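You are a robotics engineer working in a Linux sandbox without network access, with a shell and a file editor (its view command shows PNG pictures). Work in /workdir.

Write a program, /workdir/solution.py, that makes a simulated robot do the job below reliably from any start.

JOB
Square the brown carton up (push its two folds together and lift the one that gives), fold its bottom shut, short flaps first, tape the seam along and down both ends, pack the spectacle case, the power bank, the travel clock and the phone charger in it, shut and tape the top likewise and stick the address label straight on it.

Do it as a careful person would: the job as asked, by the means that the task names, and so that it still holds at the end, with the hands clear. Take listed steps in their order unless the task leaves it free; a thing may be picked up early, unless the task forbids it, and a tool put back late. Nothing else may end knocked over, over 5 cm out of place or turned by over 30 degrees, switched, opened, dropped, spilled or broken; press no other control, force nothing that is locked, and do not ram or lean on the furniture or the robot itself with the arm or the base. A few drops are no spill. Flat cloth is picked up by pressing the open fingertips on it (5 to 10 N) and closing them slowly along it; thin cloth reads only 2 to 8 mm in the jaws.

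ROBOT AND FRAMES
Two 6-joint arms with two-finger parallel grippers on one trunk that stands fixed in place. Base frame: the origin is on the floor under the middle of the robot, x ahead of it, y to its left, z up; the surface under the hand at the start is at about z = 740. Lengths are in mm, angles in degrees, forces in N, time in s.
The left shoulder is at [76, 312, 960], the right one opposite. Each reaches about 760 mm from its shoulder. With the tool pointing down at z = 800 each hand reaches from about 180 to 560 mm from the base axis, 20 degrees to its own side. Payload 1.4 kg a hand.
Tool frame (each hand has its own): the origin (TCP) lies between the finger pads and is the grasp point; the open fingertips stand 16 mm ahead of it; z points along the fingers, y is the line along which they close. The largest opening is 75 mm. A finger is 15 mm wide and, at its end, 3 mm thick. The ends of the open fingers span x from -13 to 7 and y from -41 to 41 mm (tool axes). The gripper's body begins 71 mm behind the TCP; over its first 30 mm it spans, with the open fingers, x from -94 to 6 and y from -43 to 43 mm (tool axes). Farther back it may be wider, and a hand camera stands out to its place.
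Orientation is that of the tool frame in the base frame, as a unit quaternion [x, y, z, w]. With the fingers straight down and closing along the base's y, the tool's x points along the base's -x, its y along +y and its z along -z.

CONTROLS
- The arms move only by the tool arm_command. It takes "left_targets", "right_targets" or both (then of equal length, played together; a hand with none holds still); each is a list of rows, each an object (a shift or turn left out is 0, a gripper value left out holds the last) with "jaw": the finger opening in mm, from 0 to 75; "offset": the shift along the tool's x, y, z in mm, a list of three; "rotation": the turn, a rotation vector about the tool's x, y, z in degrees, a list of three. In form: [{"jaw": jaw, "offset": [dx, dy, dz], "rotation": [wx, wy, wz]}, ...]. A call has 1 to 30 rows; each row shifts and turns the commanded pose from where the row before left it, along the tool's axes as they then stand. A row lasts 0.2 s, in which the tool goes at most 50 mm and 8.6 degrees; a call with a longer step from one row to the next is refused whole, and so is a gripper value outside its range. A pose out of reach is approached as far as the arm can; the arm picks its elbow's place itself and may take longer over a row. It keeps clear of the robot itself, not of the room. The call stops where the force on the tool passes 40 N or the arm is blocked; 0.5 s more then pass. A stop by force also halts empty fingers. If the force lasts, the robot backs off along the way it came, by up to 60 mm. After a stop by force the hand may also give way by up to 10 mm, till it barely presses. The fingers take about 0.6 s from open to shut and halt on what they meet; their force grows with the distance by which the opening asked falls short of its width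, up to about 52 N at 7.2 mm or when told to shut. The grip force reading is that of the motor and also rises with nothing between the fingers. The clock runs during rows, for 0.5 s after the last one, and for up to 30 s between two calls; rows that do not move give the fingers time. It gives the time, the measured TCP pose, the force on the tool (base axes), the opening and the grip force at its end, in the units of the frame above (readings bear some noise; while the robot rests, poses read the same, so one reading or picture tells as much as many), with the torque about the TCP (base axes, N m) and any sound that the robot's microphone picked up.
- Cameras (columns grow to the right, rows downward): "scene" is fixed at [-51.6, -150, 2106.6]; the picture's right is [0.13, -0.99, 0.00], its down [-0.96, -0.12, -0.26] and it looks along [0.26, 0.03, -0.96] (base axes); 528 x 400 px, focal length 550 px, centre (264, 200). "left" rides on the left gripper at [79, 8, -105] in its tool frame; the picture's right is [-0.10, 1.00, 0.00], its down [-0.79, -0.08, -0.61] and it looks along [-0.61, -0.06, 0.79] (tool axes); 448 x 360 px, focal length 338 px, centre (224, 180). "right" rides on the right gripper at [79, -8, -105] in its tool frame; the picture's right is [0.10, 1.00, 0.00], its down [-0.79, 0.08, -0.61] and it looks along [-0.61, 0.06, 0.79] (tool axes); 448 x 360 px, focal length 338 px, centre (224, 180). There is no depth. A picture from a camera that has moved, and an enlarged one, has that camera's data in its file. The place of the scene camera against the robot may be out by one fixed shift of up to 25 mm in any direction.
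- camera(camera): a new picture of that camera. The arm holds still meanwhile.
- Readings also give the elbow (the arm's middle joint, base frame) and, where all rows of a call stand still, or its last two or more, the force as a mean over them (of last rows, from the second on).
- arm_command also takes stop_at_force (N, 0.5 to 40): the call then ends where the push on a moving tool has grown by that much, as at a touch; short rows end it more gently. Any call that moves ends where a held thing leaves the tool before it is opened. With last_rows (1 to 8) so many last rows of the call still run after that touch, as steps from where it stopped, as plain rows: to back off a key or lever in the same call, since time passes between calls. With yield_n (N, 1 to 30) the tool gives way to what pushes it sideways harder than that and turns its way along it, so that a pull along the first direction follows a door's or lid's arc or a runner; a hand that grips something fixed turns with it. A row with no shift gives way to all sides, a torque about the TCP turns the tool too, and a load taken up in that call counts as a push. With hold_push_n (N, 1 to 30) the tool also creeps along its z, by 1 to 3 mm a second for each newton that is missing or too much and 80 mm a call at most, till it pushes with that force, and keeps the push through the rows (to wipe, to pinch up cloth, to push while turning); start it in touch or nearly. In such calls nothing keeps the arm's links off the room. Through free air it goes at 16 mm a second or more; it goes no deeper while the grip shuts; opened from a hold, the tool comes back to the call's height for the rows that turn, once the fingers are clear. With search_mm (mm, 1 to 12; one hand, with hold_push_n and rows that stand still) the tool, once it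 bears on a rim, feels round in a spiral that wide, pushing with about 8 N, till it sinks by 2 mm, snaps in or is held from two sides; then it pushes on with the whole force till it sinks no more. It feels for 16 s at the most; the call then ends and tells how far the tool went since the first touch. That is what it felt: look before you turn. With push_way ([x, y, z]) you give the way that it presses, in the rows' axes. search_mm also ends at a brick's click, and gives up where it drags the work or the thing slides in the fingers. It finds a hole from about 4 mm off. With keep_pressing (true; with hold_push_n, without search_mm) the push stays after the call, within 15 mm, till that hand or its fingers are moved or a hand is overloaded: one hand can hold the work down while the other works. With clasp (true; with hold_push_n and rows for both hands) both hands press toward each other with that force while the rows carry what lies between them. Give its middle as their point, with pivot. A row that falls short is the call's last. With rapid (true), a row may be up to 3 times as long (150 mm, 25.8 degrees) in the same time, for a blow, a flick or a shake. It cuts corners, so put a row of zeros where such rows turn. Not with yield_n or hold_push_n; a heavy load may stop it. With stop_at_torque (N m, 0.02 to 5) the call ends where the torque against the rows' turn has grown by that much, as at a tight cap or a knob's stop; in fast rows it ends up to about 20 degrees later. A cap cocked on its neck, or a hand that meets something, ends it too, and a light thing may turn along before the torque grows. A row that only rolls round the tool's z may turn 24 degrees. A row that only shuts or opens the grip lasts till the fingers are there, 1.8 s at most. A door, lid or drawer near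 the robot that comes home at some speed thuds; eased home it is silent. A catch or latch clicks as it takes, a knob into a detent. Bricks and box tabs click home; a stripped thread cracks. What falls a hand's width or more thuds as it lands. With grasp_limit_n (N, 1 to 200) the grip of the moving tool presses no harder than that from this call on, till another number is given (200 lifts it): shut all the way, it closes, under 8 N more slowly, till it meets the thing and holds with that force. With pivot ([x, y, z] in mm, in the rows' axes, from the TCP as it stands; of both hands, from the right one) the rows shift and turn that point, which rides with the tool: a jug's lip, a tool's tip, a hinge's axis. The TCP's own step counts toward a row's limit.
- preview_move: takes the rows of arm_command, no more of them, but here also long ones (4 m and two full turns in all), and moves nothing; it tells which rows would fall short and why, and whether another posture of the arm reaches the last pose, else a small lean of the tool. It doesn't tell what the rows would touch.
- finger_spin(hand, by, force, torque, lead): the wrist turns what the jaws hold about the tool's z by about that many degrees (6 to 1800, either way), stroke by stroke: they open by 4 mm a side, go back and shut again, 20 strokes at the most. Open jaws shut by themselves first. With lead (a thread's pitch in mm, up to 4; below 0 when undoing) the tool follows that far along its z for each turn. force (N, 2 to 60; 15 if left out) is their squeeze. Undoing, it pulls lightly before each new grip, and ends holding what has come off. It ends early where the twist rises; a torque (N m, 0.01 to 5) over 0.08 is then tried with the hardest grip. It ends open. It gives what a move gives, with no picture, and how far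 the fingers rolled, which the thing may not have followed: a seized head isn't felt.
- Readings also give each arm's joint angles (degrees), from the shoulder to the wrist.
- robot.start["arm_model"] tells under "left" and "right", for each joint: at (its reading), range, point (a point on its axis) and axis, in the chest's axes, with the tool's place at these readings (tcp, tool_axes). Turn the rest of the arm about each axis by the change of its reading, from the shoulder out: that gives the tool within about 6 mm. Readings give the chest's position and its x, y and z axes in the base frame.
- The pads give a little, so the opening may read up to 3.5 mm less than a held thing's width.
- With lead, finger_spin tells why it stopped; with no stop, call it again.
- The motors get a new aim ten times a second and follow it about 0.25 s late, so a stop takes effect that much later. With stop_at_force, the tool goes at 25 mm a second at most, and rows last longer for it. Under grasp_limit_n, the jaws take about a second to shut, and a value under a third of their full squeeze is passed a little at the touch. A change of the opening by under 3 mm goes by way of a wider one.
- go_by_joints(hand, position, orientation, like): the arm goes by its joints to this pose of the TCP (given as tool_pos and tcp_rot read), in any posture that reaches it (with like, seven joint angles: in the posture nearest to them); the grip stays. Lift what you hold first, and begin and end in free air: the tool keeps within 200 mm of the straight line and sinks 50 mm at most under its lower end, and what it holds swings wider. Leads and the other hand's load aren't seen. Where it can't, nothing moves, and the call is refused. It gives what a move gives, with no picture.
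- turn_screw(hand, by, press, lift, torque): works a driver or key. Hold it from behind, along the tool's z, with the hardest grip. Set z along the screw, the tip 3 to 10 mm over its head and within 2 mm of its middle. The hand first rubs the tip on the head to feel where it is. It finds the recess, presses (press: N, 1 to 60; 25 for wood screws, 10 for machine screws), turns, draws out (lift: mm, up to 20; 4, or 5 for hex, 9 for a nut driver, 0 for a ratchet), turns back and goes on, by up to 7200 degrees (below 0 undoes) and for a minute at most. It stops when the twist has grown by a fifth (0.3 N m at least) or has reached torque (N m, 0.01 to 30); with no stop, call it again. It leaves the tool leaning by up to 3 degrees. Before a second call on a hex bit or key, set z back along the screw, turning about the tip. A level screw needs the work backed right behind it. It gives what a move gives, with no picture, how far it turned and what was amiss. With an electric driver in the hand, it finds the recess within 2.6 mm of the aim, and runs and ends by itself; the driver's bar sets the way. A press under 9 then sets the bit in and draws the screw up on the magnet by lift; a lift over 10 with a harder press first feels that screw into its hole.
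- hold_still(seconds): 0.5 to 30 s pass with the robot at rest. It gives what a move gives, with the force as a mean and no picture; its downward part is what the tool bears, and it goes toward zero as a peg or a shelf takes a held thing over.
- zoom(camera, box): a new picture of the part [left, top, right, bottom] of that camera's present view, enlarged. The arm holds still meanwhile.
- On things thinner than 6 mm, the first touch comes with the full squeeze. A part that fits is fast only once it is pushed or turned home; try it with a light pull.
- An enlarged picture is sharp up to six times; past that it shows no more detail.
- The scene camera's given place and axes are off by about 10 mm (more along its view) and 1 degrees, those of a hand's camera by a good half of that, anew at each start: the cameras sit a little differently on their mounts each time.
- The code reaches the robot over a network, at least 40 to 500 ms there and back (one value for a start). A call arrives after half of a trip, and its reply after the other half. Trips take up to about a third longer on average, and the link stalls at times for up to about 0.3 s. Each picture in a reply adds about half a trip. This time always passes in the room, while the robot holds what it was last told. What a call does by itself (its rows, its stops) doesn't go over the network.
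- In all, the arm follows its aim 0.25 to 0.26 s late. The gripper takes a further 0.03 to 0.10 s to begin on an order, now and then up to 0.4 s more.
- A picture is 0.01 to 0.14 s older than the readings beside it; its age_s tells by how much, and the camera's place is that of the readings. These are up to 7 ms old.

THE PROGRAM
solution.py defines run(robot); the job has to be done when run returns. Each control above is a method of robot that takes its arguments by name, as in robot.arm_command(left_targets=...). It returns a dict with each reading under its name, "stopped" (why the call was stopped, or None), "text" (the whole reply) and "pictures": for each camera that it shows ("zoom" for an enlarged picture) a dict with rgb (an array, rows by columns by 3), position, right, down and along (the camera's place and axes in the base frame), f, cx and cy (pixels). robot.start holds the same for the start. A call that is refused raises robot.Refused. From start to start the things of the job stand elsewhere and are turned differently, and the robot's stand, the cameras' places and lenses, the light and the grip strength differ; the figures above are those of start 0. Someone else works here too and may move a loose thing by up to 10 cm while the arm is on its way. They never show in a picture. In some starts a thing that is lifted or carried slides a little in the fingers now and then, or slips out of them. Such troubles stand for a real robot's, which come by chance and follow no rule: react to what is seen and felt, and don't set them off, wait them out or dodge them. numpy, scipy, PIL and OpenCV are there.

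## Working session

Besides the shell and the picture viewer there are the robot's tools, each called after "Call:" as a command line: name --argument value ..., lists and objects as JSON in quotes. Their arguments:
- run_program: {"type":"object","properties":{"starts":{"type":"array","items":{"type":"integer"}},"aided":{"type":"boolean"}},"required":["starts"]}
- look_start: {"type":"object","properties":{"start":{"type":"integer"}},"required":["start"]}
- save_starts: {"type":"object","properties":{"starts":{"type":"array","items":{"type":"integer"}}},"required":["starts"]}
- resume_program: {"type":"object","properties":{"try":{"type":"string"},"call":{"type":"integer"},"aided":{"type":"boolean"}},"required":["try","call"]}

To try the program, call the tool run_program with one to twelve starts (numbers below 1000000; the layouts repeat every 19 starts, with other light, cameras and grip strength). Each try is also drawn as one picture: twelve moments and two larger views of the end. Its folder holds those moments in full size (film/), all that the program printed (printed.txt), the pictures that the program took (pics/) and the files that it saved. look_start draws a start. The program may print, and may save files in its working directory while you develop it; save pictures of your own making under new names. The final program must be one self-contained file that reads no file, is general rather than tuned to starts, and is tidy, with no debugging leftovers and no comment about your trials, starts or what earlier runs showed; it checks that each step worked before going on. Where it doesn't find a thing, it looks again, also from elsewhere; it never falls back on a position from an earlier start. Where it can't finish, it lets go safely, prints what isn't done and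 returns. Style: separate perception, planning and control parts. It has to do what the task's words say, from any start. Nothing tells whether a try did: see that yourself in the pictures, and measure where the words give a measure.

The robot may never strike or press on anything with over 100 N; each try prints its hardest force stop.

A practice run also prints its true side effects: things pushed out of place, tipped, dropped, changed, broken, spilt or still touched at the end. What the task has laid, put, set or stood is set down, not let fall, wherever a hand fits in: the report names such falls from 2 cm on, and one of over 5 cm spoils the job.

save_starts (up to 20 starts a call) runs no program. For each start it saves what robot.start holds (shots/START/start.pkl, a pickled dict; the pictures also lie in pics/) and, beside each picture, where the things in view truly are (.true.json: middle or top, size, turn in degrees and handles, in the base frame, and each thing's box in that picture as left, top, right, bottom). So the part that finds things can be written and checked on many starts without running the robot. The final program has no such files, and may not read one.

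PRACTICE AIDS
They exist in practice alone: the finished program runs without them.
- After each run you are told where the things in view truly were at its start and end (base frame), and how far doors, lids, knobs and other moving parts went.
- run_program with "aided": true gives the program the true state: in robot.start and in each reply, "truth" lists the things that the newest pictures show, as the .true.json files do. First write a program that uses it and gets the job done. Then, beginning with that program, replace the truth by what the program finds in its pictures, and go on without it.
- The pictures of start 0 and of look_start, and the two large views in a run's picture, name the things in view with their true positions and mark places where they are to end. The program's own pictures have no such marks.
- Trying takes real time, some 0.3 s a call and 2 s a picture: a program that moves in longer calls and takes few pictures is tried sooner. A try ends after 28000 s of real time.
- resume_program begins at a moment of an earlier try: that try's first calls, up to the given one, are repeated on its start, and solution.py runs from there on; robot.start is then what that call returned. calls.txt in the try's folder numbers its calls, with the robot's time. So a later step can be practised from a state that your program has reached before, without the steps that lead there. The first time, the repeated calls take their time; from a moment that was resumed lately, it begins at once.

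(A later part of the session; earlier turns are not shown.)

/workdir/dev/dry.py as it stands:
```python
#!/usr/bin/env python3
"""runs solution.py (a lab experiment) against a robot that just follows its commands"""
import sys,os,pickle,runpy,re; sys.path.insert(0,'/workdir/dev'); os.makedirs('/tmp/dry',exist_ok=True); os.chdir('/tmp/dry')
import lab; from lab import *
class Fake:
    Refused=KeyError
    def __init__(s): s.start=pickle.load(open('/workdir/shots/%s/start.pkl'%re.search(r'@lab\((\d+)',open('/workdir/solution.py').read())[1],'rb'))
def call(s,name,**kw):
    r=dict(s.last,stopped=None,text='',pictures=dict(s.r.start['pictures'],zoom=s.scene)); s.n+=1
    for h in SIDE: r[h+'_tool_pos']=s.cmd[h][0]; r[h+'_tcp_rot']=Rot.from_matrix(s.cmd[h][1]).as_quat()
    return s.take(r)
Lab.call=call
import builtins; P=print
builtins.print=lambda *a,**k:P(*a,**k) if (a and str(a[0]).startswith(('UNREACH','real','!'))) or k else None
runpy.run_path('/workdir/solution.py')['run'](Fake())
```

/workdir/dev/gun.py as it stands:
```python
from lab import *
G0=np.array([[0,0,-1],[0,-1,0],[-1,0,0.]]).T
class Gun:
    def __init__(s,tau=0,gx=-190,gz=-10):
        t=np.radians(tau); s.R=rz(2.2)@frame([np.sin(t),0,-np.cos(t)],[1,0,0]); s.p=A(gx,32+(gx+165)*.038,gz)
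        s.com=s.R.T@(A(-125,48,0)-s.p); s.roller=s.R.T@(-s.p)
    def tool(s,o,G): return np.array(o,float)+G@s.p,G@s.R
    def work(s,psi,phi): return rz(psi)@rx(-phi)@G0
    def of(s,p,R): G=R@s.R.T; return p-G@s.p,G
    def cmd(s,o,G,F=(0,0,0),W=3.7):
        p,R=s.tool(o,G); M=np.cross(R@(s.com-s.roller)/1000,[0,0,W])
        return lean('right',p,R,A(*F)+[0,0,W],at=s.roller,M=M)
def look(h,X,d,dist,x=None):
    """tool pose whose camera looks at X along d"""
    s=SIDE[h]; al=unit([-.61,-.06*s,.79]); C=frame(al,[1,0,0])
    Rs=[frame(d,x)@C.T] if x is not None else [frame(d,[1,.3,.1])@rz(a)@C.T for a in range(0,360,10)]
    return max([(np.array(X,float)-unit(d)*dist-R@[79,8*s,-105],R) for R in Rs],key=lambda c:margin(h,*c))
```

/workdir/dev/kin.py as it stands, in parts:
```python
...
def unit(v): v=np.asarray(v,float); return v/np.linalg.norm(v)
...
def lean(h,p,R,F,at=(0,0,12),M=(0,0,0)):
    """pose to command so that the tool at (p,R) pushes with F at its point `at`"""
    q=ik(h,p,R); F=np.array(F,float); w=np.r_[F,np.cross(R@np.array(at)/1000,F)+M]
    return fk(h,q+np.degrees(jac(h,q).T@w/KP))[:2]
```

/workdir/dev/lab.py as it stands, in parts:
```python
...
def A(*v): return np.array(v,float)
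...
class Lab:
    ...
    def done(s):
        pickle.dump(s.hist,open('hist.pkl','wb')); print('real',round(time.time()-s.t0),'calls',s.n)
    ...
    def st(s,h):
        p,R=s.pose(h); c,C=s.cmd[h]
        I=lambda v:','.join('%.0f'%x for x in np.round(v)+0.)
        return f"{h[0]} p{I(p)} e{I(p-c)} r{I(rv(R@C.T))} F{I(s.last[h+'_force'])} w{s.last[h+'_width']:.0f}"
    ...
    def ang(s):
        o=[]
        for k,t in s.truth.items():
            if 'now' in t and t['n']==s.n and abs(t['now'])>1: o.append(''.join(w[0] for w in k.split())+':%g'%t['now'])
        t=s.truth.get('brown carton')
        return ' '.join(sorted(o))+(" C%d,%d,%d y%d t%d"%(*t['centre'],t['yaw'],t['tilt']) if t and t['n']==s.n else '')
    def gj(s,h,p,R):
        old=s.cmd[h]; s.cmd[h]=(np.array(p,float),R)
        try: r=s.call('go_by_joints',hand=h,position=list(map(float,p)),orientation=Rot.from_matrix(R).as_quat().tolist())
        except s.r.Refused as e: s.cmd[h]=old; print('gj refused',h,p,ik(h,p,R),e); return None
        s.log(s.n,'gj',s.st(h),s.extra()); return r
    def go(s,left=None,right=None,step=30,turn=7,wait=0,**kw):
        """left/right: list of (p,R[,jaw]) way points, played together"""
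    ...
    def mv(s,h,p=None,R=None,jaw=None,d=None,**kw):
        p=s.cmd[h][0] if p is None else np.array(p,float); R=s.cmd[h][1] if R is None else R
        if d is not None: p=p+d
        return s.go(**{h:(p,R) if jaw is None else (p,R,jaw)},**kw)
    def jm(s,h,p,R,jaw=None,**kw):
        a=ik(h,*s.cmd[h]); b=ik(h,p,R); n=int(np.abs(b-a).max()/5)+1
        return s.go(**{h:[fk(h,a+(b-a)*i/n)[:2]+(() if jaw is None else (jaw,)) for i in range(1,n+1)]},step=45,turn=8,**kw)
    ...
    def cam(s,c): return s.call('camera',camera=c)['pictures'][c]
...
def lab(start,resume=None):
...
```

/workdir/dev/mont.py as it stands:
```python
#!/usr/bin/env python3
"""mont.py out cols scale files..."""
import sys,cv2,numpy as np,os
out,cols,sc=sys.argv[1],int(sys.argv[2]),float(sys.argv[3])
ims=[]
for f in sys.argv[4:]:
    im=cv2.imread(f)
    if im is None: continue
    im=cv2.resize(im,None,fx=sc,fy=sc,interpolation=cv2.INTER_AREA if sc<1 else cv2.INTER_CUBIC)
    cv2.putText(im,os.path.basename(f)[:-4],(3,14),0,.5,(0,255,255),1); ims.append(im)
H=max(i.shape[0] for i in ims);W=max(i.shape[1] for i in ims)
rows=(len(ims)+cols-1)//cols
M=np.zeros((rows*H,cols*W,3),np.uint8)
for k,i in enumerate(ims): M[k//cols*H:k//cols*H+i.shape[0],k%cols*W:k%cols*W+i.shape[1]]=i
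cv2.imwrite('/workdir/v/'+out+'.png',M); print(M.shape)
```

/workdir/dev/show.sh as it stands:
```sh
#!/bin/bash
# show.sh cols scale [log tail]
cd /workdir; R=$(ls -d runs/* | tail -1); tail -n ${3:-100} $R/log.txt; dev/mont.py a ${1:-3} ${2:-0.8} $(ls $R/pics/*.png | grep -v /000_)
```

```bash
cd /workdir; cat > solution.py <<'E'
import sys; sys.path.insert(0,'/workdir/dev')
from gun import *
@lab(9,('018_start9',70))
def run(L):
    RR=rx(35)@ry(-10)@DOWN
    P=A(341,-279,904)
    def arc(th,F,**kw):
        a=np.radians(th); u=A(0,-np.cos(a),np.sin(a)); p=P+150*u-[0,5,150]
        L.go(right=lean('right',p,RR,-F*unit(u+[0,0,2])),step=8,turn=3,**kw); print(L.n,th,L.st('right'),L.ang())
    arc(141,3);arc(146,3)
    for th in(125,105,85): arc(th,0)
    L.mv('right',d=[0,-60,40],step=8); L.call('hold_still',seconds=1); L.cam('scene'); print(L.ang())
    c=(A(*L.truth['left wall']['centre'])+L.truth['right wall']['centre'])/2; print(c)
    def pose(h,c,th,gap=0,F=0):
        s=SIDE[h]; R=ry(th)@rx(-s*55)@rz(-90)@DOWN
        return lean(h,c+[0,(110+gap)*s,0]-R@[2,0,17],R,(0,-s*F,.5*(F>0)))+(75,)
    def both(*a,step=10,turn=3,**k):
        L.go(left=pose('left',*a,**k),right=pose('right',*a,**k),step=step,turn=turn); print(L.n,L.st('left'),L.st('right'),L.ang())
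    for h in SIDE: L.jm(h,*pose(h,c+[0,0,80],-55,50))
    both(c,-57,30); both(c,-57,0); both(c,-57,0,6)
    c[0]=345
    both(c+[0,0,40],-57,0,6); both(c+[0,0,80],-30,0,6); both(c+[0,0,80],0,0,6); both(c+[0,0,68],18,0,6); both(c+[0,0,48],27,0,5)
    both(c+[0,0,48],27,0,0);both(c+[0,0,48],20,30)
    L.cam('scene');L.cam('left');L.cam('right')
E
dev/dry.py
```

```text
UNREACH 81 ('left', array([327.9,  48.8, 803.2]), array([  41.6,   46.7,  163.4, -101.1,   73. ,  -67.8]))
UNREACH 82 ('left', array([327.9,  41.3, 803.2]), array([ 43.1,  46.2, 162.4, -99.7,  74.4, -67.3]))
UNREACH 83 ('left', array([321.2,  -5. , 824.1]), array([ 48.4,  44.4, 157.8, -98.6,  73.9, -66. ]))
UNREACH 84 ('left', array([322.6,  -5. , 832.2]), array([ 48.1,  41.3, 158.3, -95.9,  73.6, -66.1]))
real 0 calls 93
```

```bash
cd /workdir; sed -i 's/-57,/-45,/g; s/-55,50/-45,50/; s/\[0,0,68\],18/[0,0,75],18/; s/\[0,0,48\],27/[0,0,60],30/g' solution.py; dev/dry.py
```

```text
real 0 calls 93
```

Call:
resume_program --try "018_start9" --call 70 --aided true

```text
start 9: the program ran to its end; ended at 141 s after 23 calls; force stops 0; side effects: none; picture: runs/025_start9/film.png
truly, at the start (base frame, mm): spectacle case middle [219.0, 194.0, 757.0], turned 149.0 degrees; brown carton inside top [295.0, -145.0, 818.0], turned -90.0 degrees; power bank middle [363.0, 45.0, 751.0], turned 102.0 degrees; travel clock middle [380.0, 220.0, 753.0], turned 115.0 degrees; phone charger middle [497.0, 243.0, 754.0], turned 21.0 degrees; address label middle [510.0, 120.0, 815.0], turned -90.0 degrees; brown carton left bottom flap middle [255.0, -110.0, 748.0], turned to 0.0 degrees (shut 90.0, open 0.0); brown carton left wall middle [340.0, -110.0, 748.0], turned to 2.0 degrees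 (shut 90.0, open 0.0); brown carton front bottom flap middle [251.0, -145.0, 742.0], turned to 0.0 degrees (shut 90.0, open 0.0); brown carton left top flap middle [425.0, -110.0, 748.0], turned to 0.0 degrees (shut 90.0, open 0.0); brown carton back wall middle [340.0, -295.0, 751.0], turned to 178.0 degrees (shut 90.0, open 0.0); brown carton back bottom flap middle [251.0, -295.0, 751.0], turned to 0.0 degrees (shut 90.0, open 0.0); brown carton front top flap middle [429.0, -145.0, 742.0], turned to 0.0 degrees (shut 90.0, open 0.0); brown carton back top flap middle [429.0, -295.0, 751.0], turned to 0.0 degrees (shut 90.0, open 0.0); carton leaflet middle [569.0, -210.0, 883.0], turned -90.0 degrees; label feeder middle [536.0, 120.0, 777.0], turned -90.0 degrees
truly, at the end (base frame, mm): brown carton middle [338.0, -148.0, 866.0], turned -88.0 degrees; spectacle case middle [219.0, 194.0, 757.0], turned 149.0 degrees; brown carton inside top [414.0, -145.0, 911.0], turned -88.0 degrees; power bank middle [363.0, 44.0, 751.0], turned 102.0 degrees; travel clock middle [380.0, 220.0, 753.0], turned 115.0 degrees; address label middle [510.0, 120.0, 815.0], turned -90.0 degrees; brown carton left wall middle [410.0, -46.0, 866.0], turned to 80.2 degrees (shut 90.0, open 0.0); brown carton right wall middle [418.0, -269.0, 866.0], turned to 80.2 degrees (shut 90.0, open 0.0); brown carton right bottom flap middle [417.0, -269.0, 951.0], turned to -0.0 degrees (shut 90.0, open 0.0); brown carton left bottom flap middle [410.0, -46.0, 951.0], turned to 0.0 degrees (shut 90.0, open 0.0); brown carton left top flap middle [410.0, -46.0, 782.0], turned to 0.0 degrees (shut 90.0, open 0.0); brown carton right top flap middle [417.0, -269.0, 782.0], turned to -0.0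 degrees (shut 90.0, open 0.0); brown carton front bottom flap middle [338.0, -148.0, 955.0], turned to 0.1 degrees (shut 90.0, open 0.0); brown carton front top flap middle [339.0, -148.0, 778.0], turned to 1.3 degrees (shut 90.0, open 0.0); brown carton back wall middle [490.0, -168.0, 866.0], turned to 99.8 degrees (shut 90.0, open 0.0); brown carton back bottom flap middle [490.0, -168.0, 955.0], turned to 0.1 degrees (shut 90.0, open 0.0)
truly, parts that move: brown carton left bottom flap turns from 90 (shut) to 0 (open) degrees: 0 at the start, 0 to 0 on the way, 0 at the end; brown carton left wall turns from 90 (shut) to 0 (open) degrees: 2 at the start, 2 to 135 on the way, 80.2 at the end; brown carton front bottom flap turns from 90 (shut) to 0 (open) degrees: 0 at the start, 0 to 0.1 on the way, 0.1 at the end; brown carton left top flap turns from 90 (shut) to 0 (open) degrees: 0 at the start, 0 to 0 on the way, 0 at the end; brown carton back wall turns from 90 (shut) to 0 (open) degrees: 178 at the start, 45 to 178 on the way, 99.8 at the end; brown carton back bottom flap turns from 90 (shut) to 0 (open) degrees: 0 at the start, 0 to 0.1 on the way, 0.1 at the end; brown carton front top flap turns from 90 (shut) to 0 (open) degrees: 0 at the start, 0 to 1.3 on the way, 1.3 at the end; brown carton back top flap turns from 90 (shut) to 0 (open) degrees: 0 at the start, 0 to 0.1 on the way, 0.1 at the end
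71 141 r p343,-169,862 e6,6,23 r3,-1,0 F-2,-3,12 w0 bw:45 lw:135 rw:135 C339,-156,742 y-88 t0
72 146 r p348,-158,861 e11,10,32 r6,-2,0 F0,-5,17 w0 bw:45 lw:135 rw:135 C344,-145,742 y-88 t0
73 125 r p338,-193,876 e-3,5,-1 r1,1,0 F0,1,-2 w0 bw:51.8 lw:128.2 rw:128.2 C334,-165,742 y-90 t0
74 105 r p339,-240,898 e-2,5,-1 r1,1,0 F-2,1,-1 w0 bw:71.6 lw:108.4 rw:108.4 C334,-165,742 y-90 t0
75 85 r p339,-293,905 e-2,4,1 r0,0,0 F-4,3,0 w0 bw:91.8 lw:88.2 rw:88.2 C334,-165,742 y-90 t0
bw:92.8 lw:87.2 rw:87.2 C334,-165,742 y-90 t0
[ 334.5 -168.5  819. ]
81 l p327,-12,826 e0,4,-1 r0,0,0 F-1,2,4 w75 r p329,-326,826 e1,-3,1 r-1,0,0 F-1,-2,2 w75 bw:92.8 lw:87.2 rw:87.2 C334,-165,742 y-90 t0
82 l p330,-40,830 e3,6,3 r0,-1,1 F-1,7,4 w75 r p332,-299,821 e3,-6,-4 r-1,0,0 F0,-6,-2 w75 bw:92.4 lw:87.6 rw:87.6 C337,-166,742 y-89 t0
83 l p329,-42,831 e8,30,-24 r5,2,5 F-2,12,2 w75 r p332,-299,821 e10,-17,-9 r-4,-3,-1 F-1,-6,-1 w75 bw:92.7 lw:87.4 rw:87.4 C337,-166,742 y-89 t0
84 l p328,-41,850 e-2,30,-45 r8,4,4 F-2,6,-5 w75 r p339,-294,860 e6,-12,-10 r-3,-1,-1 F0,-6,-3 w75 bw:101 lw:79 rw:79 C337,-159,770 y-87 t6
85 l p328,-41,889 e-6,29,-47 r9,4,3 F-2,6,-4 w75 r p343,-293,907 e7,-11,-6 r-2,-2,-1 F0,-6,-2 w75 bw:105.4 lw:74.6 rw:74.6 C318,-159,814 y-85 t17
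86 l p332,-43,905 e-13,25,-27 r6,4,1 F-9,11,-2 w75 r p352,-297,910 e10,-14,-5 r-2,-5,-1 F1,-7,0 w75 bw:104 lw:76 rw:76 C285,-164,842 y-82 t43
87 l p337,-44,904 e-13,21,-18 r5,4,1 F-3,7,0 w75 r p356,-298,902 e9,-15,-8 r-3,-5,-1 F-2,-6,1 w75 bw:102.8 lw:77.2 rw:77.2 C272,-167,857 y-81 t61
UNREACH 88 ('right', array([ 349.3, -284.7,  893.1]), array([-24.9,  47.2,  95.1,  91. ,  50.4,  61.3]))
88 l p342,-44,897 e-10,17,-4 r3,3,1 F-6,10,2 w75 r p355,-299,888 e6,-14,-5 r-3,-10,-1 F-2,-8,0 w75 bw:101.8 lw:78.2 rw:78.2 C270,-166,858 y-83 t68
UNREACH 89 ('right', array([ 349.2, -289.2,  889.6]), array([-25.4,  47.2,  94.9,  90.1,  51.4,  61.4]))
89 l p343,-43,896 e-8,3,7 r0,2,-1 F-7,6,2 w75 r p353,-300,886 e4,-6,0 r-2,-8,-1 F1,-5,-1 w75 bw:100.9 lw:79.1 rw:79.1 C269,-166,858 y-83 t68
UNREACH 90 ('right', array([ 348.7, -301.1,  883.2]), array([-27.2,  47.3,  94.6,  88.2,  52.6,  59.3]))
90 l p348,-17,874 e-1,-1,-4 r0,1,0 F2,-3,-2 w75 r p347,-318,881 e-1,6,6 r0,-4,0 F-3,3,2 w75 bw:99.8 ftf:1.3 lw:80.2 rw:80.2 C338,-148,866 y-88 t90
real 25 calls 93
```

```bash
cd /workdir; dev/show.sh 4 0.7 0
```

```text
(280, 1480, 3)
```

View /workdir/v/a.png

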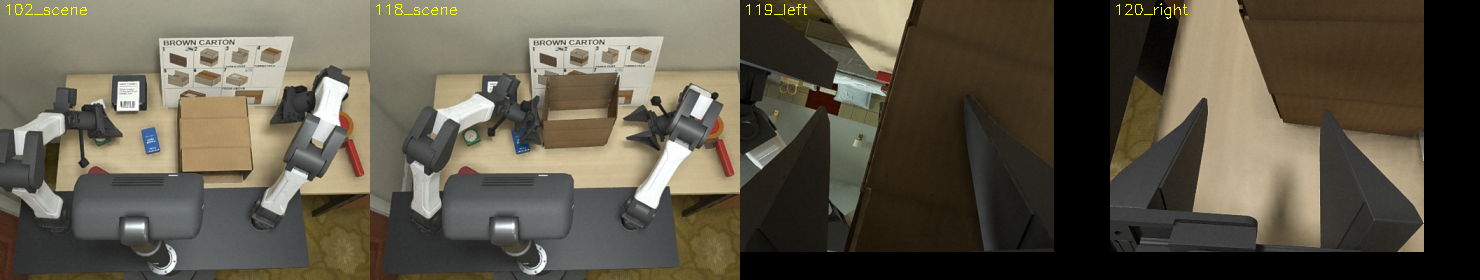

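```bash
cd /workdir
cat > solution.py <<'E'
import sys; sys.path.insert(0,'/workdir/dev')
from gun import *
@lab(9,('025_start9',90))
def run(L):
    L.mv('left',d=[0,70,60]);L.mv('right',d=[0,-50,30],R=rx(40)@rz(-90)@DOWN)
    L.gj('right',A(418,-320,990),rz(-90)@DOWN)
    L.jm('left',A(410,10,990),rz(90)@DOWN,0)
    for h,H in(('right',A(418,-269,912)),('left',A(410,-46,912))):
        s=SIDE[h]; R=rz(90*s)@DOWN
        def at(a,r=48):
            a=np.radians(a); return H+r*A(0,-s*np.sin(a),np.cos(a))+3*A(0,s*np.cos(a),np.sin(a))-R@[4,0,16],R,0
        for a in(-15,15,30,50,70,90,110,125,138):
            L.go(**{h:at(a)},step=6); print(L.n,a,L.st(h),L.ang())
        for a in(110,80,50): L.go(**{h:at(a)},step=6); print(L.n,a,L.st(h),L.ang())
        L.mv(h,d=[0,100*s,60]); L.cam('scene'); print(L.ang())
E
dev/dry.py
```

```text
UNREACH 94 ('left', array([410.,  10., 990.]), array([ 35.1,  38.3,  51. ,  90.7,  90. , 125.1]))
UNREACH 108 ('right', array([ 418. , -338.2, 1021.2]), array([-12.9,  22.7,  67.8,  89.5,  90. ,  77.1]))
UNREACH 110 ('left', array([410. , -26.7, 973.6]), array([ 38.9,  45. ,  43.2,  91.7,  90. , 128.9]))
UNREACH 111 ('left', array([410. , -51.5, 975.1]), array([ 41.3,  54.9,  24.7, 100.5,  90. , 131.3]))
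UNREACH 112 ('left', array([410. , -59.4, 972.4]), None)
UNREACH 113 ('left', array([410. , -67.9, 967.8]), None)
UNREACH 114 ('left', array([410. , -79.9, 956.5]), None)
UNREACH 115 ('left', array([410. , -87.4, 941.8]), None)
UNREACH 116 ('left', array([410. , -89.4, 925.5]), array([ 44.6,  62. ,  22.8,  95.2,  90. , 134.6]))
UNREACH 117 ('left', array([410. , -86.4, 910.6]), array([ 44.4,  57.3,  35.5,  87.2,  90. , 134.4]))
UNREACH 118 ('left', array([410. , -79.7, 898.6]), array([ 43.8,  54.1,  44.1,  81.7,  90. , 133.8]))
UNREACH 119 ('left', array([410. , -88.1, 914.4]), array([ 44.5,  58.5,  32.3,  89.2,  90. , 134.5]))
UNREACH 120 ('left', array([410. , -88.6, 934.3]), None)
UNREACH 121 ('left', array([410. , -86.4, 943.7]), None)
UNREACH 122 ('left', array([410. , -51.8, 976.2]), array([ 41.3,  55.6,  23. , 101.4,  90. , 131.3]))
real 0 calls 123
```

```bash
cd /workdir; cat > solution.py <<'E'
import sys; sys.path.insert(0,'/workdir/dev')
from gun import *
@lab(9,('025_start9',90))
def run(L):
    L.mv('left',d=[0,120,80]);L.mv('right',d=[0,-50,30],R=rx(40)@rz(-90)@DOWN)
    L.gj('right',A(418,-320,990),rz(-90)@DOWN); h='right'
    def fold(H,u,R,angs):
        def at(a,r=48):
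            a=np.radians(a); return H+r*(u*np.sin(a)+[0,0,np.cos(a)])+3*(-u*np.cos(a)+[0,0,np.sin(a)])-R@[4,0,16],R,0
        p=at(-15)[0]; L.jm(h,A(*p[:2],1025),ry(-8)@R)
        for a in angs:
            L.go(**{h:at(a)},step=6); print(L.n,a,L.st(h),L.ang())
        L.mv(h,A(*L.cmd[h][0][:2],1025),ry(-8)@R); L.cam('scene'); print(L.n,L.ang())
    fold(A(418,-269,912),A(0,1,0),rz(-90)@DOWN,(-15,20,50,90,120,138,80))
    fold(A(410,-46,912),A(0,-1,0),rz(90)@DOWN,(-15,20,50,90,120,138,80))
E
dev/dry.py
```

```text
real 0 calls 103Traceback (most recent call last):
  File "/workdir/dev/dry.py", line 15, in <module>
    runpy.run_path('/workdir/solution.py')['run'](Fake())
    ~~~~~~~~~~~~~~~~~~~~~~~~~~~~~~~~~~~~~~~~~~~~~^^^^^^^^
  File "/workdir/dev/lab.py", line 97, in run
    try: fn(L)
         ~~^^^
  File "/workdir/solution.py", line 15, in run
    fold(A(410,-46,912),A(0,-1,0),rz(90)@DOWN,(-15,20,50,90,120,138,80))
    ~~~~^^^^^^^^^^^^^^^^^^^^^^^^^^^^^^^^^^^^^^^^^^^^^^^^^^^^^^^^^^^^^^^^
  File "/workdir/solution.py", line 10, in fold
    p=at(-15)[0]; L.jm(h,A(*p[:2],1025),ry(-8)@R)
                  ~~~~^^^^^^^^^^^^^^^^^^^^^^^^^^^
  File "/workdir/dev/lab.py", line 83, in jm
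    a=ik(h,*s.cmd[h]); b=ik(h,p,R); n=int(np.abs(b-a).max()/5)+1
                                                 ~^~
TypeError: unsupported operand type(s) for -: 'NoneType' and 'float'
```

Call:
resume_program --try "025_start9" --call 90 --aided true

```text
start 9: the program crashed; ended at 160 s after 13 calls; force stops 0; side effects: none; picture: runs/026_start9/film.png
truly, at the start (base frame, mm): spectacle case middle [219.0, 194.0, 757.0], turned 149.0 degrees; brown carton inside top [295.0, -145.0, 818.0], turned -90.0 degrees; power bank middle [363.0, 45.0, 751.0], turned 102.0 degrees; travel clock middle [380.0, 220.0, 753.0], turned 115.0 degrees; phone charger middle [497.0, 243.0, 754.0], turned 21.0 degrees; address label middle [510.0, 120.0, 815.0], turned -90.0 degrees; brown carton left bottom flap middle [255.0, -110.0, 748.0], turned to 0.0 degrees (shut 90.0, open 0.0); brown carton left wall middle [340.0, -110.0, 748.0], turned to 2.0 degrees (shut 90.0, open 0.0); brown carton front bottom flap middle [251.0, -145.0, 742.0], turned to 0.0 degrees (shut 90.0, open 0.0); brown carton left top flap middle [425.0, -110.0, 748.0], turned to 0.0 degrees (shut 90.0, open 0.0); brown carton back wall middle [340.0, -295.0, 751.0], turned to 178.0 degrees (shut 90.0, open 0.0); brown carton back bottom flap middle [251.0, -295.0, 751.0], turned to 0.0 degrees (shut 90.0, open 0.0); brown carton front top flap middle [429.0, -145.0, 742.0], turned to 0.0 degrees (shut 90.0, open 0.0); brown carton back top flap middle [429.0, -295.0, 751.0], turned to 0.0 degrees (shut 90.0, open 0.0); carton leaflet middle [569.0, -210.0, 883.0], turned -90.0 degrees; label feeder middle [536.0, 120.0, 777.0], turned -90.0 degrees
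truly, at the end (base frame, mm): brown carton middle [341.0, -97.0, 866.0], turned -88.0 degrees; spectacle case middle [219.0, 194.0, 757.0], turned 149.0 degrees; brown carton inside top [417.0, -94.0, 911.0], turned -88.0 degrees; power bank middle [363.0, 46.0, 751.0], turned 101.0 degrees; travel clock middle [380.0, 220.0, 753.0], turned 115.0 degrees; phone charger middle [497.0, 243.0, 754.0], turned 21.0 degrees; address label middle [510.0, 120.0, 815.0], turned -90.0 degrees; brown carton right bottom flap middle [421.0, -220.0, 951.0], turned to 1.3 degrees (shut 90.0, open 0.0); brown carton left bottom flap middle [413.0, 3.0, 951.0], turned to 0.0 degrees (shut 90.0, open 0.0); brown carton back bottom flap middle [493.0, -120.0, 955.0], turned to 0.1 degrees (shut 90.0, open 0.0); brown carton left wall middle [413.0, 3.0, 866.0], turned to 79.1 degrees (shut 90.0, open 0.0); brown carton right wall middle [421.0, -220.0, 866.0], turned to 79.1 degrees (shut 90.0, open 0.0); brown carton front bottom flap middle [341.0, -97.0, 955.0], turned to 0.1 degrees (shut 90.0, open 0.0); brown carton back wall middle [493.0, -120.0, 866.0], turned to 100.9 degrees (shut 90.0, open 0.0); brown carton left top flap middle [413.0, 3.0, 782.0], turned to 0.3 degrees (shut 90.0, open 0.0); carton leaflet middle [569.0, -210.0, 883.0], turned -90.0 degrees
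truly, parts that move: brown carton left bottom flap turns from 90 (shut) to 0 (open) degrees: 0 at the start, 0 to 0 on the way, 0 at the end; brown carton left wall turns from 90 (shut) to 0 (open) degrees: 2 at the start, 2 to 135 on the way, 79.1 at the end; brown carton front bottom flap turns from 90 (shut) to 0 (open) degrees: 0 at the start, 0 to 0.1 on the way, 0.1 at the end; brown carton left top flap turns from 90 (shut) to 0 (open) degrees: 0 at the start, 0 to 0.3 on the way, 0.3 at the end; brown carton back wall turns from 90 (shut) to 0 (open) degrees: 178 at the start, 45 to 178 on the way, 100.9 at the end; brown carton back bottom flap turns from 90 (shut) to 0 (open) degrees: 0 at the start, 0 to 0.1 on the way, 0.1 at the end; brown carton front top flap turns from 90 (shut) to 0 (open) degrees: 0 at the start, 0 to 0 on the way, 0 at the end; brown carton back top flap turns from 90 (shut) to 0 (open) degrees: 0 at the start, 0 to 1.4 on the way, 1.4 at the end
95 -15 r p418,-289,980 e0,-1,6 r0,-1,0 F-1,0,1 w0 bw:99.8 lw:80.2 rw:80.2 C338,-148,866 y-88 t90
96 20 r p418,-262,978 e0,-2,3 r0,0,0 F4,-1,4 w0 bw:99.8 lw:80.2 rw:80.2 C338,-132,866 y-88 t90
97 50 r p418,-241,965 e0,-3,4 r0,0,0 F3,-3,4 w0 bw:100 lw:80 rbf:1.7 rw:80 C338,-113,866 y-87 t90
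98 90 r p420,-230,938 e2,-4,7 r0,-1,0 F0,-2,2 w0 bw:100.3 lw:79.7 rbf:1.6 rw:79.7 C339,-100,866 y-88 t90
99 120 r p426,-231,922 e8,-1,16 r0,-3,0 F6,0,9 w0 bw:100.9 lw:79.1 rw:79.1 C343,-98,866 y-88 t90
100 138 r p429,-232,921 e11,6,26 r2,-4,0 F3,-1,12 w0 bw:101.1 lw:78.9 rbf:-1.3 rw:78.9 C345,-97,867 y-88 t90
101 80 r p417,-227,939 e-1,-1,-1 r0,0,0 F-5,-1,-1 w0 bw:101 lw:79 rw:79 C341,-97,867 y-88 t90
103 bw:100.9 lw:79.1 rbf:1.3 rw:79.1 C341,-97,866 y-88 t90
real 13 calls 103
Traceback (most recent call last):
  File "/workdir/dev/lab.py", line 97, in run
    try: fn(L)
         ~~^^^
  File "solution.py", line 15, in run
    fold(A(410,-46,912),A(0,-1,0),rz(90)@DOWN,(-15,20,50,90,120,138,80))
    ~~~~^^^^^^^^^^^^^^^^^^^^^^^^^^^^^^^^^^^^^^^^^^^^^^^^^^^^^^^^^^^^^^^^
  File "solution.py", line 10, in fold
    p=at(-15)[0]; L.jm(h,A(*p[:2],1025),ry(-8)@R)
                  ~~~~^^^^^^^^^^^^^^^^^^^^^^^^^^^
  File "/workdir/dev/lab.py", line 83, in jm
    a=ik(h,*s.cmd[h]); b=ik(h,p,R); n=int(np.abs(b-a).max()/5)+1
                                                 ~^~
TypeError: unsupported operand type(s) for -: 'NoneType' and 'float'
```

```bash
cd /workdir; dev/show.sh 4 1 0
```

```text
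(400, 2112, 3)
```

View /workdir/v/a.png

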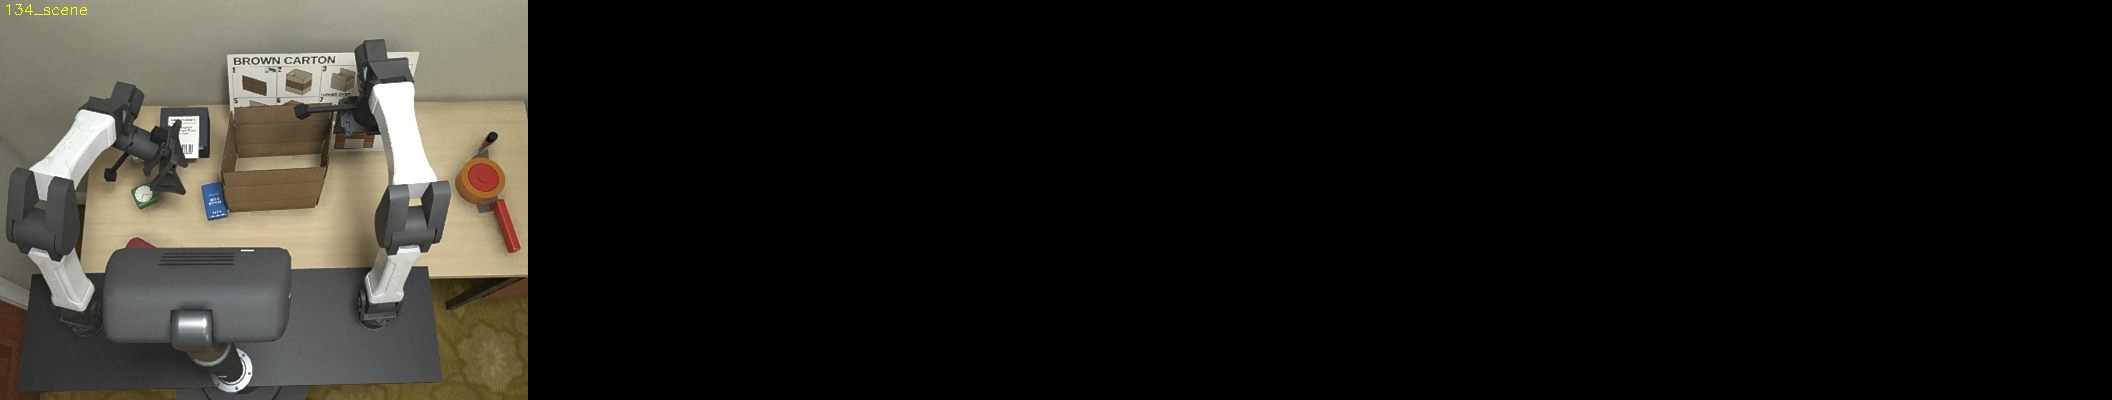

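```bash
cd /workdir; cat > solution.py <<'E'
import sys; sys.path.insert(0,'/workdir/dev')
from gun import *
@lab(9,('025_start9',90))
def run(L):
    L.mv('left',d=[0,60,60]);L.mv('right',d=[0,-50,30],R=rx(40)@rz(-90)@DOWN)
    L.gj('right',A(400,-330,970),rx(30)@ry(-10)@DOWN)
    H={'right':A(400,-267,912),'left':A(392,-44,912)}
    def at(h,a,r=52):
        s=SIDE[h]; u=A(0,-s,0); R=rx(-s*np.interp(a,[0,135],[35,20]))@ry(-10)@DOWN
        a=np.radians(a); return H[h]+r*(u*np.sin(a)+[0,0,np.cos(a)])+3*(-u*np.cos(a)+[0,0,np.sin(a)])-R@[2,0,16],R,0
    for h in SIDE: L.jm(h,*at(h,-25))
    for a in(0,15,30,50,70,90,110,125,140,150,110,80,50):
        L.go(**{h:at(h,a) for h in SIDE},step=6); print(L.n,a,L.st('left'),L.st('right'),L.ang())
    L.go(**{h:(L.cmd[h][0]+[0,70*SIDE[h],50],L.cmd[h][1]) for h in SIDE}); L.cam('scene'); print(L.n,L.ang())
E
dev/dry.py
```

```text
real 0 calls 110
```

Call:
resume_program --try "025_start9" --call 90 --aided true

```text
start 9: the program ran to its end; ended at 170 s after 20 calls; force stops 0; side effects: none; picture: runs/027_start9/film.png
truly, at the start (base frame, mm): spectacle case middle [219.0, 194.0, 757.0], turned 149.0 degrees; brown carton inside top [295.0, -145.0, 818.0], turned -90.0 degrees; power bank middle [363.0, 45.0, 751.0], turned 102.0 degrees; travel clock middle [380.0, 220.0, 753.0], turned 115.0 degrees; phone charger middle [497.0, 243.0, 754.0], turned 21.0 degrees; address label middle [510.0, 120.0, 815.0], turned -90.0 degrees; brown carton left bottom flap middle [255.0, -110.0, 748.0], turned to 0.0 degrees (shut 90.0, open 0.0); brown carton left wall middle [340.0, -110.0, 748.0], turned to 2.0 degrees (shut 90.0, open 0.0); brown carton front bottom flap middle [251.0, -145.0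, 742.0], turned to 0.0 degrees (shut 90.0, open 0.0); brown carton left top flap middle [425.0, -110.0, 748.0], turned to 0.0 degrees (shut 90.0, open 0.0); brown carton back wall middle [340.0, -295.0, 751.0], turned to 178.0 degrees (shut 90.0, open 0.0); brown carton back bottom flap middle [251.0, -295.0, 751.0], turned to 0.0 degrees (shut 90.0, open 0.0); brown carton front top flap middle [429.0, -145.0, 742.0], turned to 0.0 degrees (shut 90.0, open 0.0); brown carton back top flap middle [429.0, -295.0, 751.0], turned to 0.0 degrees (shut 90.0, open 0.0); carton leaflet middle [569.0, -210.0, 883.0], turned -90.0 degrees; label feeder middle [536.0, 120.0, 777.0], turned -90.0 degrees
truly, at the end (base frame, mm): brown carton middle [340.0, -157.0, 866.0], turned -89.0 degrees; spectacle case middle [219.0, 194.0, 757.0], turned 149.0 degrees; brown carton inside top [417.0, -155.0, 911.0], turned -89.0 degrees; power bank middle [363.0, 44.0, 751.0], turned 102.0 degrees; travel clock middle [380.0, 220.0, 753.0], turned 115.0 degrees; phone charger middle [497.0, 243.0, 754.0], turned 21.0 degrees; address label middle [510.0, 120.0, 815.0], turned -90.0 degrees; brown carton left bottom flap middle [414.0, -80.0, 931.0], turned to 62.3 degrees (shut 90.0, open 0.0); brown carton right bottom flap middle [420.0, -235.0, 927.0], turned to 68.4 degrees (shut 90.0, open 0.0); brown carton left wall middle [415.0, -46.0, 866.0], turned to 87.3 degrees (shut 90.0, open 0.0); brown carton right wall middle [420.0, -270.0, 866.0], turned to 87.3 degrees (shut 90.0, open 0.0); brown carton front bottom flap middle [339.0, -157.0, 955.0], turned to -1.3 degrees (shut 90.0, open 0.0); brown carton back bottom flap middle [495.0, -160.0, 955.0], turned to -1.3 degrees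 (shut 90.0, open 0.0); brown carton back wall middle [494.0, -160.0, 866.0], turned to 92.7 degrees (shut 90.0, open 0.0); brown carton left top flap middle [415.0, -46.0, 782.0], turned to 0.1 degrees (shut 90.0, open 0.0); brown carton right top flap middle [420.0, -270.0, 782.0], turned to -0.6 degrees (shut 90.0, open 0.0)
truly, parts that move: brown carton left bottom flap turns from 90 (shut) to 0 (open) degrees: 0 at the start, 0 to 119.8 on the way, 62.3 at the end; brown carton left wall turns from 90 (shut) to 0 (open) degrees: 2 at the start, 2 to 87.5 on the way, 87.3 at the end; brown carton front bottom flap turns from 90 (shut) to 0 (open) degrees: 0 at the start, -8.9 to 0.1 on the way, -1.3 at the end; brown carton left top flap turns from 90 (shut) to 0 (open) degrees: 0 at the start, 0 to 0.1 on the way, 0.1 at the end; brown carton back wall turns from 90 (shut) to 0 (open) degrees: 178 at the start, 92.5 to 178 on the way, 92.7 at the end; brown carton back bottom flap turns from 90 (shut) to 0 (open) degrees: 0 at the start, -11.7 to 0.1 on the way, -1.3 at the end; brown carton front top flap turns from 90 (shut) to 0 (open) degrees: 0 at the start, 0 to 1.3 on the way, 1 at the end; brown carton back top flap turns from 90 (shut) to 0 (open) degrees: 0 at the start, 0 to 1.4 on the way, 0.3 at the end
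96 0 l p393,-29,979 e2,3,2 r-1,0,0 F-4,3,-2 w0 r p400,-282,974 e0,-3,-3 r0,1,0 F3,-2,-1 w0 bw:99.8 ftf:1.3 lw:80.2 rw:80.2 C338,-148,866 y-88 t90
97 15 l p395,-36,976 e4,9,0 r1,0,0 F-8,8,-4 w0 r p402,-274,973 e3,-8,-3 r-1,0,0 F4,-6,2 w0 bw:99.8 ftf:1.2 lbf:5.6 lw:80.2 rbf:6.3 rw:80.2 C338,-150,866 y-87 t90
98 30 l p396,-42,973 e5,17,1 r2,0,1 F-8,10,-2 w0 r p402,-268,968 e3,-16,-4 r-2,0,-1 F5,-6,3 w0 bw:99.8 ftf:1.2 lbf:11.5 lw:80.2 rbf:11.7 rw:80.2 C338,-150,866 y-87 t90
99 50 l p399,-48,966 e8,26,4 r3,-1,1 F-6,13,0 w0 r p403,-261,961 e4,-24,-1 r-4,-1,-1 F4,-8,5 w0 bbf:-1.5 bw:99.8 ftf:1.1 lbf:19.3 lw:80.2 rbf:22.8 rw:80.2 C338,-150,866 y-87 t90
100 70 l p399,-59,960 e8,25,13 r2,-1,1 F-7,13,2 w0 r p405,-250,955 e6,-23,8 r-3,-2,-2 F0,-9,6 w0 bbf:-5.5 bw:99.8 fbf:-4.3 lbf:36.3 lw:80.2 rbf:40.9 rw:80.2 C340,-150,866 y-87 t90
101 90 l p401,-66,955 e10,23,25 r1,-2,1 F-2,10,8 w0 r p409,-243,949 e10,-22,20 r-2,-3,-2 F2,-10,12 w0 bbf:-9.8 bw:99.6 fbf:-7.5 lbf:48 lw:80.4 rbf:53.7 rw:80.3 C343,-150,866 y-87 t90
102 110 l p404,-69,951 e13,18,39 r-1,-2,1 F-2,10,9 w0 r p411,-241,945 e12,-17,33 r-1,-5,-2 F-3,-11,17 w0 bbf:-11.7 bw:99 fbf:-8.9 lbf:53.9 lw:81 rbf:59.9 rw:81 C345,-150,866 y-87 t90
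103 125 l p412,-75,936 e20,7,36 r-2,-4,2 F0,5,7 w0 r p409,-236,929 e10,-7,29 r0,-4,-1 F-1,-3,7 w0 bbf:-1.4 bw:92.5 fbf:-1.4 lbf:78.5 lw:87.5 rbf:88.9 rw:87.5 C348,-155,866 y-89 t90
104 140 l p403,-82,913 e12,-8,24 r-4,-3,0 F-3,3,2 w0 r p405,-231,904 e6,5,15 r2,-2,0 F-1,1,5 w0 bbf:-1.4 bw:92.6 fbf:-1.4 lbf:109.3 lw:87.4 rbf:120.3 rw:87.4 C343,-156,866 y-89 t90
105 150 l p403,-80,903 e12,-13,20 r-4,-3,0 F3,-4,4 w0 r p405,-235,898 e6,9,15 r2,-2,0 F1,2,5 w0 bbf:-1.3 bw:92.6 fbf:-1.4 lbf:119.8 lw:87.4 rbf:127.5 rw:87.4 C343,-156,866 y-89 t90
106 110 l p400,-88,923 e9,0,11 r-2,-1,0 F-4,5,0 w0 r p398,-222,909 e-1,1,-3 r1,0,0 F1,0,0 w0 bbf:-1.3 bw:92.6 fbf:-1.4 lbf:98.2 lw:87.4 rbf:112.6 rw:87.4 C342,-156,866 y-89 t90
107 80 l p398,-88,933 e7,0,-6 r0,-1,0 F7,-7,2 w0 r p398,-222,933 e-2,1,-6 r0,1,0 F1,1,-1 w0 bbf:-1.3 bw:92.6 fbf:-1.4 lbf:87.8 lw:87.4 rbf:86.4 rw:87.4 C341,-157,866 y-89 t90
108 50 l p394,-76,954 e3,-2,-7 r1,0,0 F6,-6,1 w0 r p397,-236,955 e-2,1,-7 r0,1,0 F-4,2,-4 w0 bbf:-1.3 bw:92.7 fbf:-1.3 lbf:62.3 lw:87.3 rbf:68.4 rw:87.3 C340,-157,866 y-89 t90
110 bbf:-1.3 bw:92.7 fbf:-1.3 lbf:62.3 lw:87.3 rbf:68.4 rw:87.3 C340,-157,866 y-89 t90
real 21 calls 110
```

```bash
cd /workdir
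cat > solution.py <<'E'
import sys; sys.path.insert(0,'/workdir/dev')
from gun import *
@lab(9,('027_start9',110))
def run(L):
    RR={'left':rx(-42)@rz(-90)@DOWN,'right':rx(32)@rz(-90)@DOWN}
    H={'left':A(341,-115,916),'right':A(493,-185,916)}
    def at(h,a,r=55,F=0):
        s=SIDE[h]; u=A(s,0,0); R=RR[h]; w=36*(s>0)
        a=np.radians(a); n=-u*np.cos(a)+[0,0,np.sin(a)]
        return lean(h,H[h]+r*(u*np.sin(a)+[0,0,np.cos(a)])+4*n-R@[2,0,17]-u*(w/2+3),R,-n*F)+(w,)
    L.jm('left',at('left',-20)[0]+[0,110,20],RR['left'],36); L.jm('right',at('right',-20)[0]+[0,-120,20],RR['right'])
    for a,F in((-20,0),(0,0),(20,2),(40,4),(60,6),(75,7),(90,8)):
        L.go(**{h:at(h,a,F=F) for h in SIDE},step=8); print(L.n,a,L.st('left'),L.st('right'),L.ang())
    L.go(left=at('left',90,r=97,F=8),step=6); print(L.n,L.st('left'),L.ang())
    L.go(left=at('left',90,r=97,F=18),step=6); print(L.n,L.st('left'),L.ang())
    L.go(right=at('right',90)); L.mv('right',d=[0,-150,60]); L.cam('scene'); L.cam('left'); print(L.n,L.st('left'),L.ang())
    L.jm('right',A(330,-630,900),DOWN,60); L.cam('right'); print(L.truth.get('red tape gun'))
E
dev/dry.py
```

```text
real 0 calls 111Traceback (most recent call last):
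  File "/workdir/dev/dry.py", line 15, in <module>
    runpy.run_path('/workdir/solution.py')['run'](Fake())
    ~~~~~~~~~~~~~~~~~~~~~~~~~~~~~~~~~~~~~~~~~~~~~^^^^^^^^
  File "/workdir/dev/lab.py", line 97, in run
    try: fn(L)
         ~~^^^
  File "/workdir/solution.py", line 11, in run
    L.jm('left',at('left',-20)[0]+[0,110,20],RR['left'],36); L.jm('right',at('right',-20)[0]+[0,-120,20],RR['right'])
                                                             ~~~~^^^^^^^^^^^^^^^^^^^^^^^^^^^^^^^^^^^^^^^^^^^^^^^^^^^^
  File "/workdir/dev/lab.py", line 83, in jm
    a=ik(h,*s.cmd[h]); b=ik(h,p,R); n=int(np.abs(b-a).max()/5)+1
                                                 ~^~
TypeError: unsupported operand type(s) for -: 'NoneType' and 'float'
```

```bash
cd /workdir; sed -i "s/'right':rx(32)@rz(-90)/'right':ry(-15)@rx(32)@rz(-90)/; s/\[0,-120,20\],RR\['right'\])/[-60,-110,0],RR['right']); L.mv('right',d=[60,0,0])/" solution.py; dev/dry.py
```

```text
real 0 calls 128
```

Call:
resume_program --try "027_start9" --call 110 --aided true

```text
start 9: the program ran to its end; ended at 206 s after 18 calls; force stops 0; side effects: lost carton front bottom is still touched; picture: runs/028_start9/film.png
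truly, at the start (base frame, mm): spectacle case middle [219.0, 194.0, 757.0], turned 149.0 degrees; brown carton inside top [295.0, -145.0, 818.0], turned -90.0 degrees; power bank middle [363.0, 45.0, 751.0], turned 102.0 degrees; travel clock middle [380.0, 220.0, 753.0], turned 115.0 degrees; phone charger middle [497.0, 243.0, 754.0], turned 21.0 degrees; address label middle [510.0, 120.0, 815.0], turned -90.0 degrees; brown carton left bottom flap middle [255.0, -110.0, 748.0], turned to 0.0 degrees (shut 90.0, open 0.0); brown carton left wall middle [340.0, -110.0, 748.0], turned to 2.0 degrees (shut 90.0, open 0.0); brown carton front bottom flap middle [251.0, -145.0, 742.0], turned to 0.0 degrees (shut 90.0, open 0.0); brown carton left top flap middle [425.0, -110.0, 748.0], turned to 0.0 degrees (shut 90.0, open 0.0); brown carton back wall middle [340.0, -295.0, 751.0], turned to 178.0 degrees (shut 90.0, open 0.0); brown carton back bottom flap middle [251.0, -295.0, 751.0], turned to 0.0 degrees (shut 90.0, open 0.0); brown carton front top flap middle [429.0, -145.0, 742.0], turned to 0.0 degrees (shut 90.0, open 0.0); brown carton back top flap middle [429.0, -295.0, 751.0], turned to 0.0 degrees (shut 90.0, open 0.0); carton leaflet middle [569.0, -210.0, 883.0], turned -90.0 degrees; label feeder middle [536.0, 120.0, 777.0], turned -90.0 degrees
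truly, at the end (base frame, mm): brown carton middle [339.0, -146.0, 866.0], turned -100.0 degrees; spectacle case middle [219.0, 194.0, 757.0], turned 149.0 degrees; brown carton inside top [414.0, -159.0, 911.0], turned -100.0 degrees; power bank middle [363.0, 44.0, 751.0], turned 102.0 degrees; travel clock middle [380.0, 220.0, 753.0], turned 115.0 degrees; phone charger middle [497.0, 243.0, 754.0], turned 21.0 degrees; address label middle [510.0, 120.0, 815.0], turned -90.0 degrees; brown carton front bottom flap middle [342.0, -146.0, 955.0], turned to 5.0 degrees (shut 90.0, open 0.0); brown carton left bottom flap middle [427.0, -82.0, 931.0], turned to 62.3 degrees (shut 90.0, open 0.0); red tape gun middle [363.0, -634.0, 769.0], turned 9.0 degrees; brown carton right bottom flap middle [402.0, -234.0, 927.0], turned to 68.4 degrees (shut 90.0, open 0.0); brown carton back bottom flap middle [489.0, -172.0, 955.0], turned to 1.3 degrees (shut 90.0, open 0.0); brown carton front top flap middle [338.0, -146.0, 778.0], turned to -1.1 degrees (shut 90.0, open 0.0); brown carton back wall middle [490.0, -172.0, 866.0], turned to 90.4 degrees (shut 90.0, open 0.0); brown carton back top flap middle [487.0, -172.0, 778.0], turned to 4.0 degrees (shut 90.0, open 0.0); carton leaflet middle [577.0, -210.0, 883.0], turned -90.0 degrees
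truly, parts that move: brown carton left bottom flap turns from 90 (shut) to 0 (open) degrees: 0 at the start, 0 to 119.8 on the way, 62.3 at the end; brown carton left wall turns from 90 (shut) to 0 (open) degrees: 2 at the start, 2 to 90.3 on the way, 89.7 at the end; brown carton front bottom flap turns from 90 (shut) to 0 (open) degrees: 0 at the start, -8.9 to 6.6 on the way, 5 at the end; brown carton left top flap turns from 90 (shut) to 0 (open) degrees: 0 at the start, 0 to 1.1 on the way, 1.1 at the end; brown carton back wall turns from 90 (shut) to 0 (open) degrees: 178 at the start, 89.7 to 178 on the way, 90.4 at the end; brown carton back bottom flap turns from 90 (shut) to 0 (open) degrees: 0 at the start, -11.7 to 5.3 on the way, 1.3 at the end; brown carton front top flap turns from 90 (shut) to 0 (open) degrees: 0 at the start, -2.2 to 1.3 on the way, -1.1 at the end; brown carton back top flap turns from 90 (shut) to 0 (open) degrees: 0 at the start, 0 to 4.3 on the way, 4 at the end
114 -20 l p298,-99,980 e0,6,0 r0,0,0 F-4,6,-3 w36 r p517,-198,976 e2,-2,-3 r0,0,0 F7,-3,1 w0 bw:92.4 fbf:-1.3 lbf:62.2 lw:87.6 rbf:68.3 rw:87.6 C340,-155,866 y-88 t90
115 0 l p314,-104,987 e-2,1,2 r0,0,0 F-5,4,-2 w36 r p500,-196,981 e3,-1,-3 r0,0,0 F11,-2,1 w0 bbf:1.2 bw:91.3 fbf:1.1 lbf:62.2 lw:88.7 rbf:68.2 rw:88.7 C332,-149,866 y-92 t90
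116 20 l p326,-100,987 e-20,3,5 r0,3,-1 F-10,7,-1 w36 r p486,-198,981 e19,-3,5 r0,-4,-1 F8,-2,2 w0 bbf:5 bw:89.7 fbf:6.3 lbf:62.3 lw:90.2 rbf:68.4 rw:90.3 C331,-144,866 y-97 t90
117 40 l p330,-100,986 e-39,-3,22 r-2,6,-3 F-13,7,3 w35 r p484,-204,982 e43,-8,23 r-1,-12,-1 F15,-3,5 w0 bbf:5.2 bw:89.8 fbf:6.4 lbf:62.3 lw:90.2 rbf:68.4 rw:90.2 C333,-144,866 y-100 t90
118 60 l p334,-100,986 e-44,-11,49 r-5,5,-4 F-14,8,13 w35 r p487,-207,982 e64,-7,48 r1,-18,-2 F15,-2,10 w0 bbf:5.2 btf:2.4 bw:89.8 fbf:6.5 lbf:62.4 lw:90.2 rbf:68.4 rw:90.2 C335,-144,866 y-100 t90
119 75 l p336,-101,984 e-37,-17,71 r-8,3,-4 F-12,5,21 w35 r p489,-208,980 e70,-4,63 r2,-21,-1 F13,-2,12 w0 bbf:5.3 btf:4.3 bw:89.8 fbf:6.5 lbf:62.5 lw:90.2 rbf:68.4 rw:90.2 C338,-145,866 y-100 t90
120 90 l p332,-103,976 e-27,-24,86 r-10,2,-4 F-10,5,23 w35 r p490,-208,979 e68,-1,79 r4,-21,-1 F8,-3,20 w0 bbf:5.1 bw:89.8 fbf:6.5 ftf:-2.1 lbf:62.6 lw:90.2 rbf:68.4 rw:90.2 C338,-145,866 y-100 t90
121 l p333,-103,978 e-69,-21,89 r-8,10,-4 F-18,5,24 w34 bbf:5.2 bw:89.8 fbf:6.6 ftf:-2.2 lbf:62.8 lw:90.2 rbf:68.6 rw:90.2 C338,-145,866 y-100 t90
122 STOP stopped in row 10 (left hand): the arm was blocked (hand on something outside); the commanded pose is now the measured one
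122 l p319,-102,989 e0,0,0 r0,0,0 F0,-1,5 w36 bw:89.7 fbf:3.2 ftf:-1.1 lbf:62.4 lw:90.3 rbf:68.4 rw:90.3 C336,-146,866 y-100 t90
126 l p322,-103,988 e3,-1,0 r0,-1,0 F0,0,3 w36 bbf:1.3 btf:3.9 bw:90.3 fbf:5 ftf:-1.1 lbf:62.3 rbf:68.4 rw:89.7 C338,-146,866 y-100 t90
{'name': 'red tape gun', 'centre': [363.0, -634.0, 769.0], 'size': [307.0, 125.0, 58.0], 'yaw': 9.0, 'tilt': 0, 'foot_top_z': [740.0, 798.0], 'handles': [[273.0, -665.0, 769.0]], 'n': 128}
real 43 calls 128
```

```bash
cd /workdir; dev/show.sh 3 0.8 0
```

```text
(640, 1266, 3)
```

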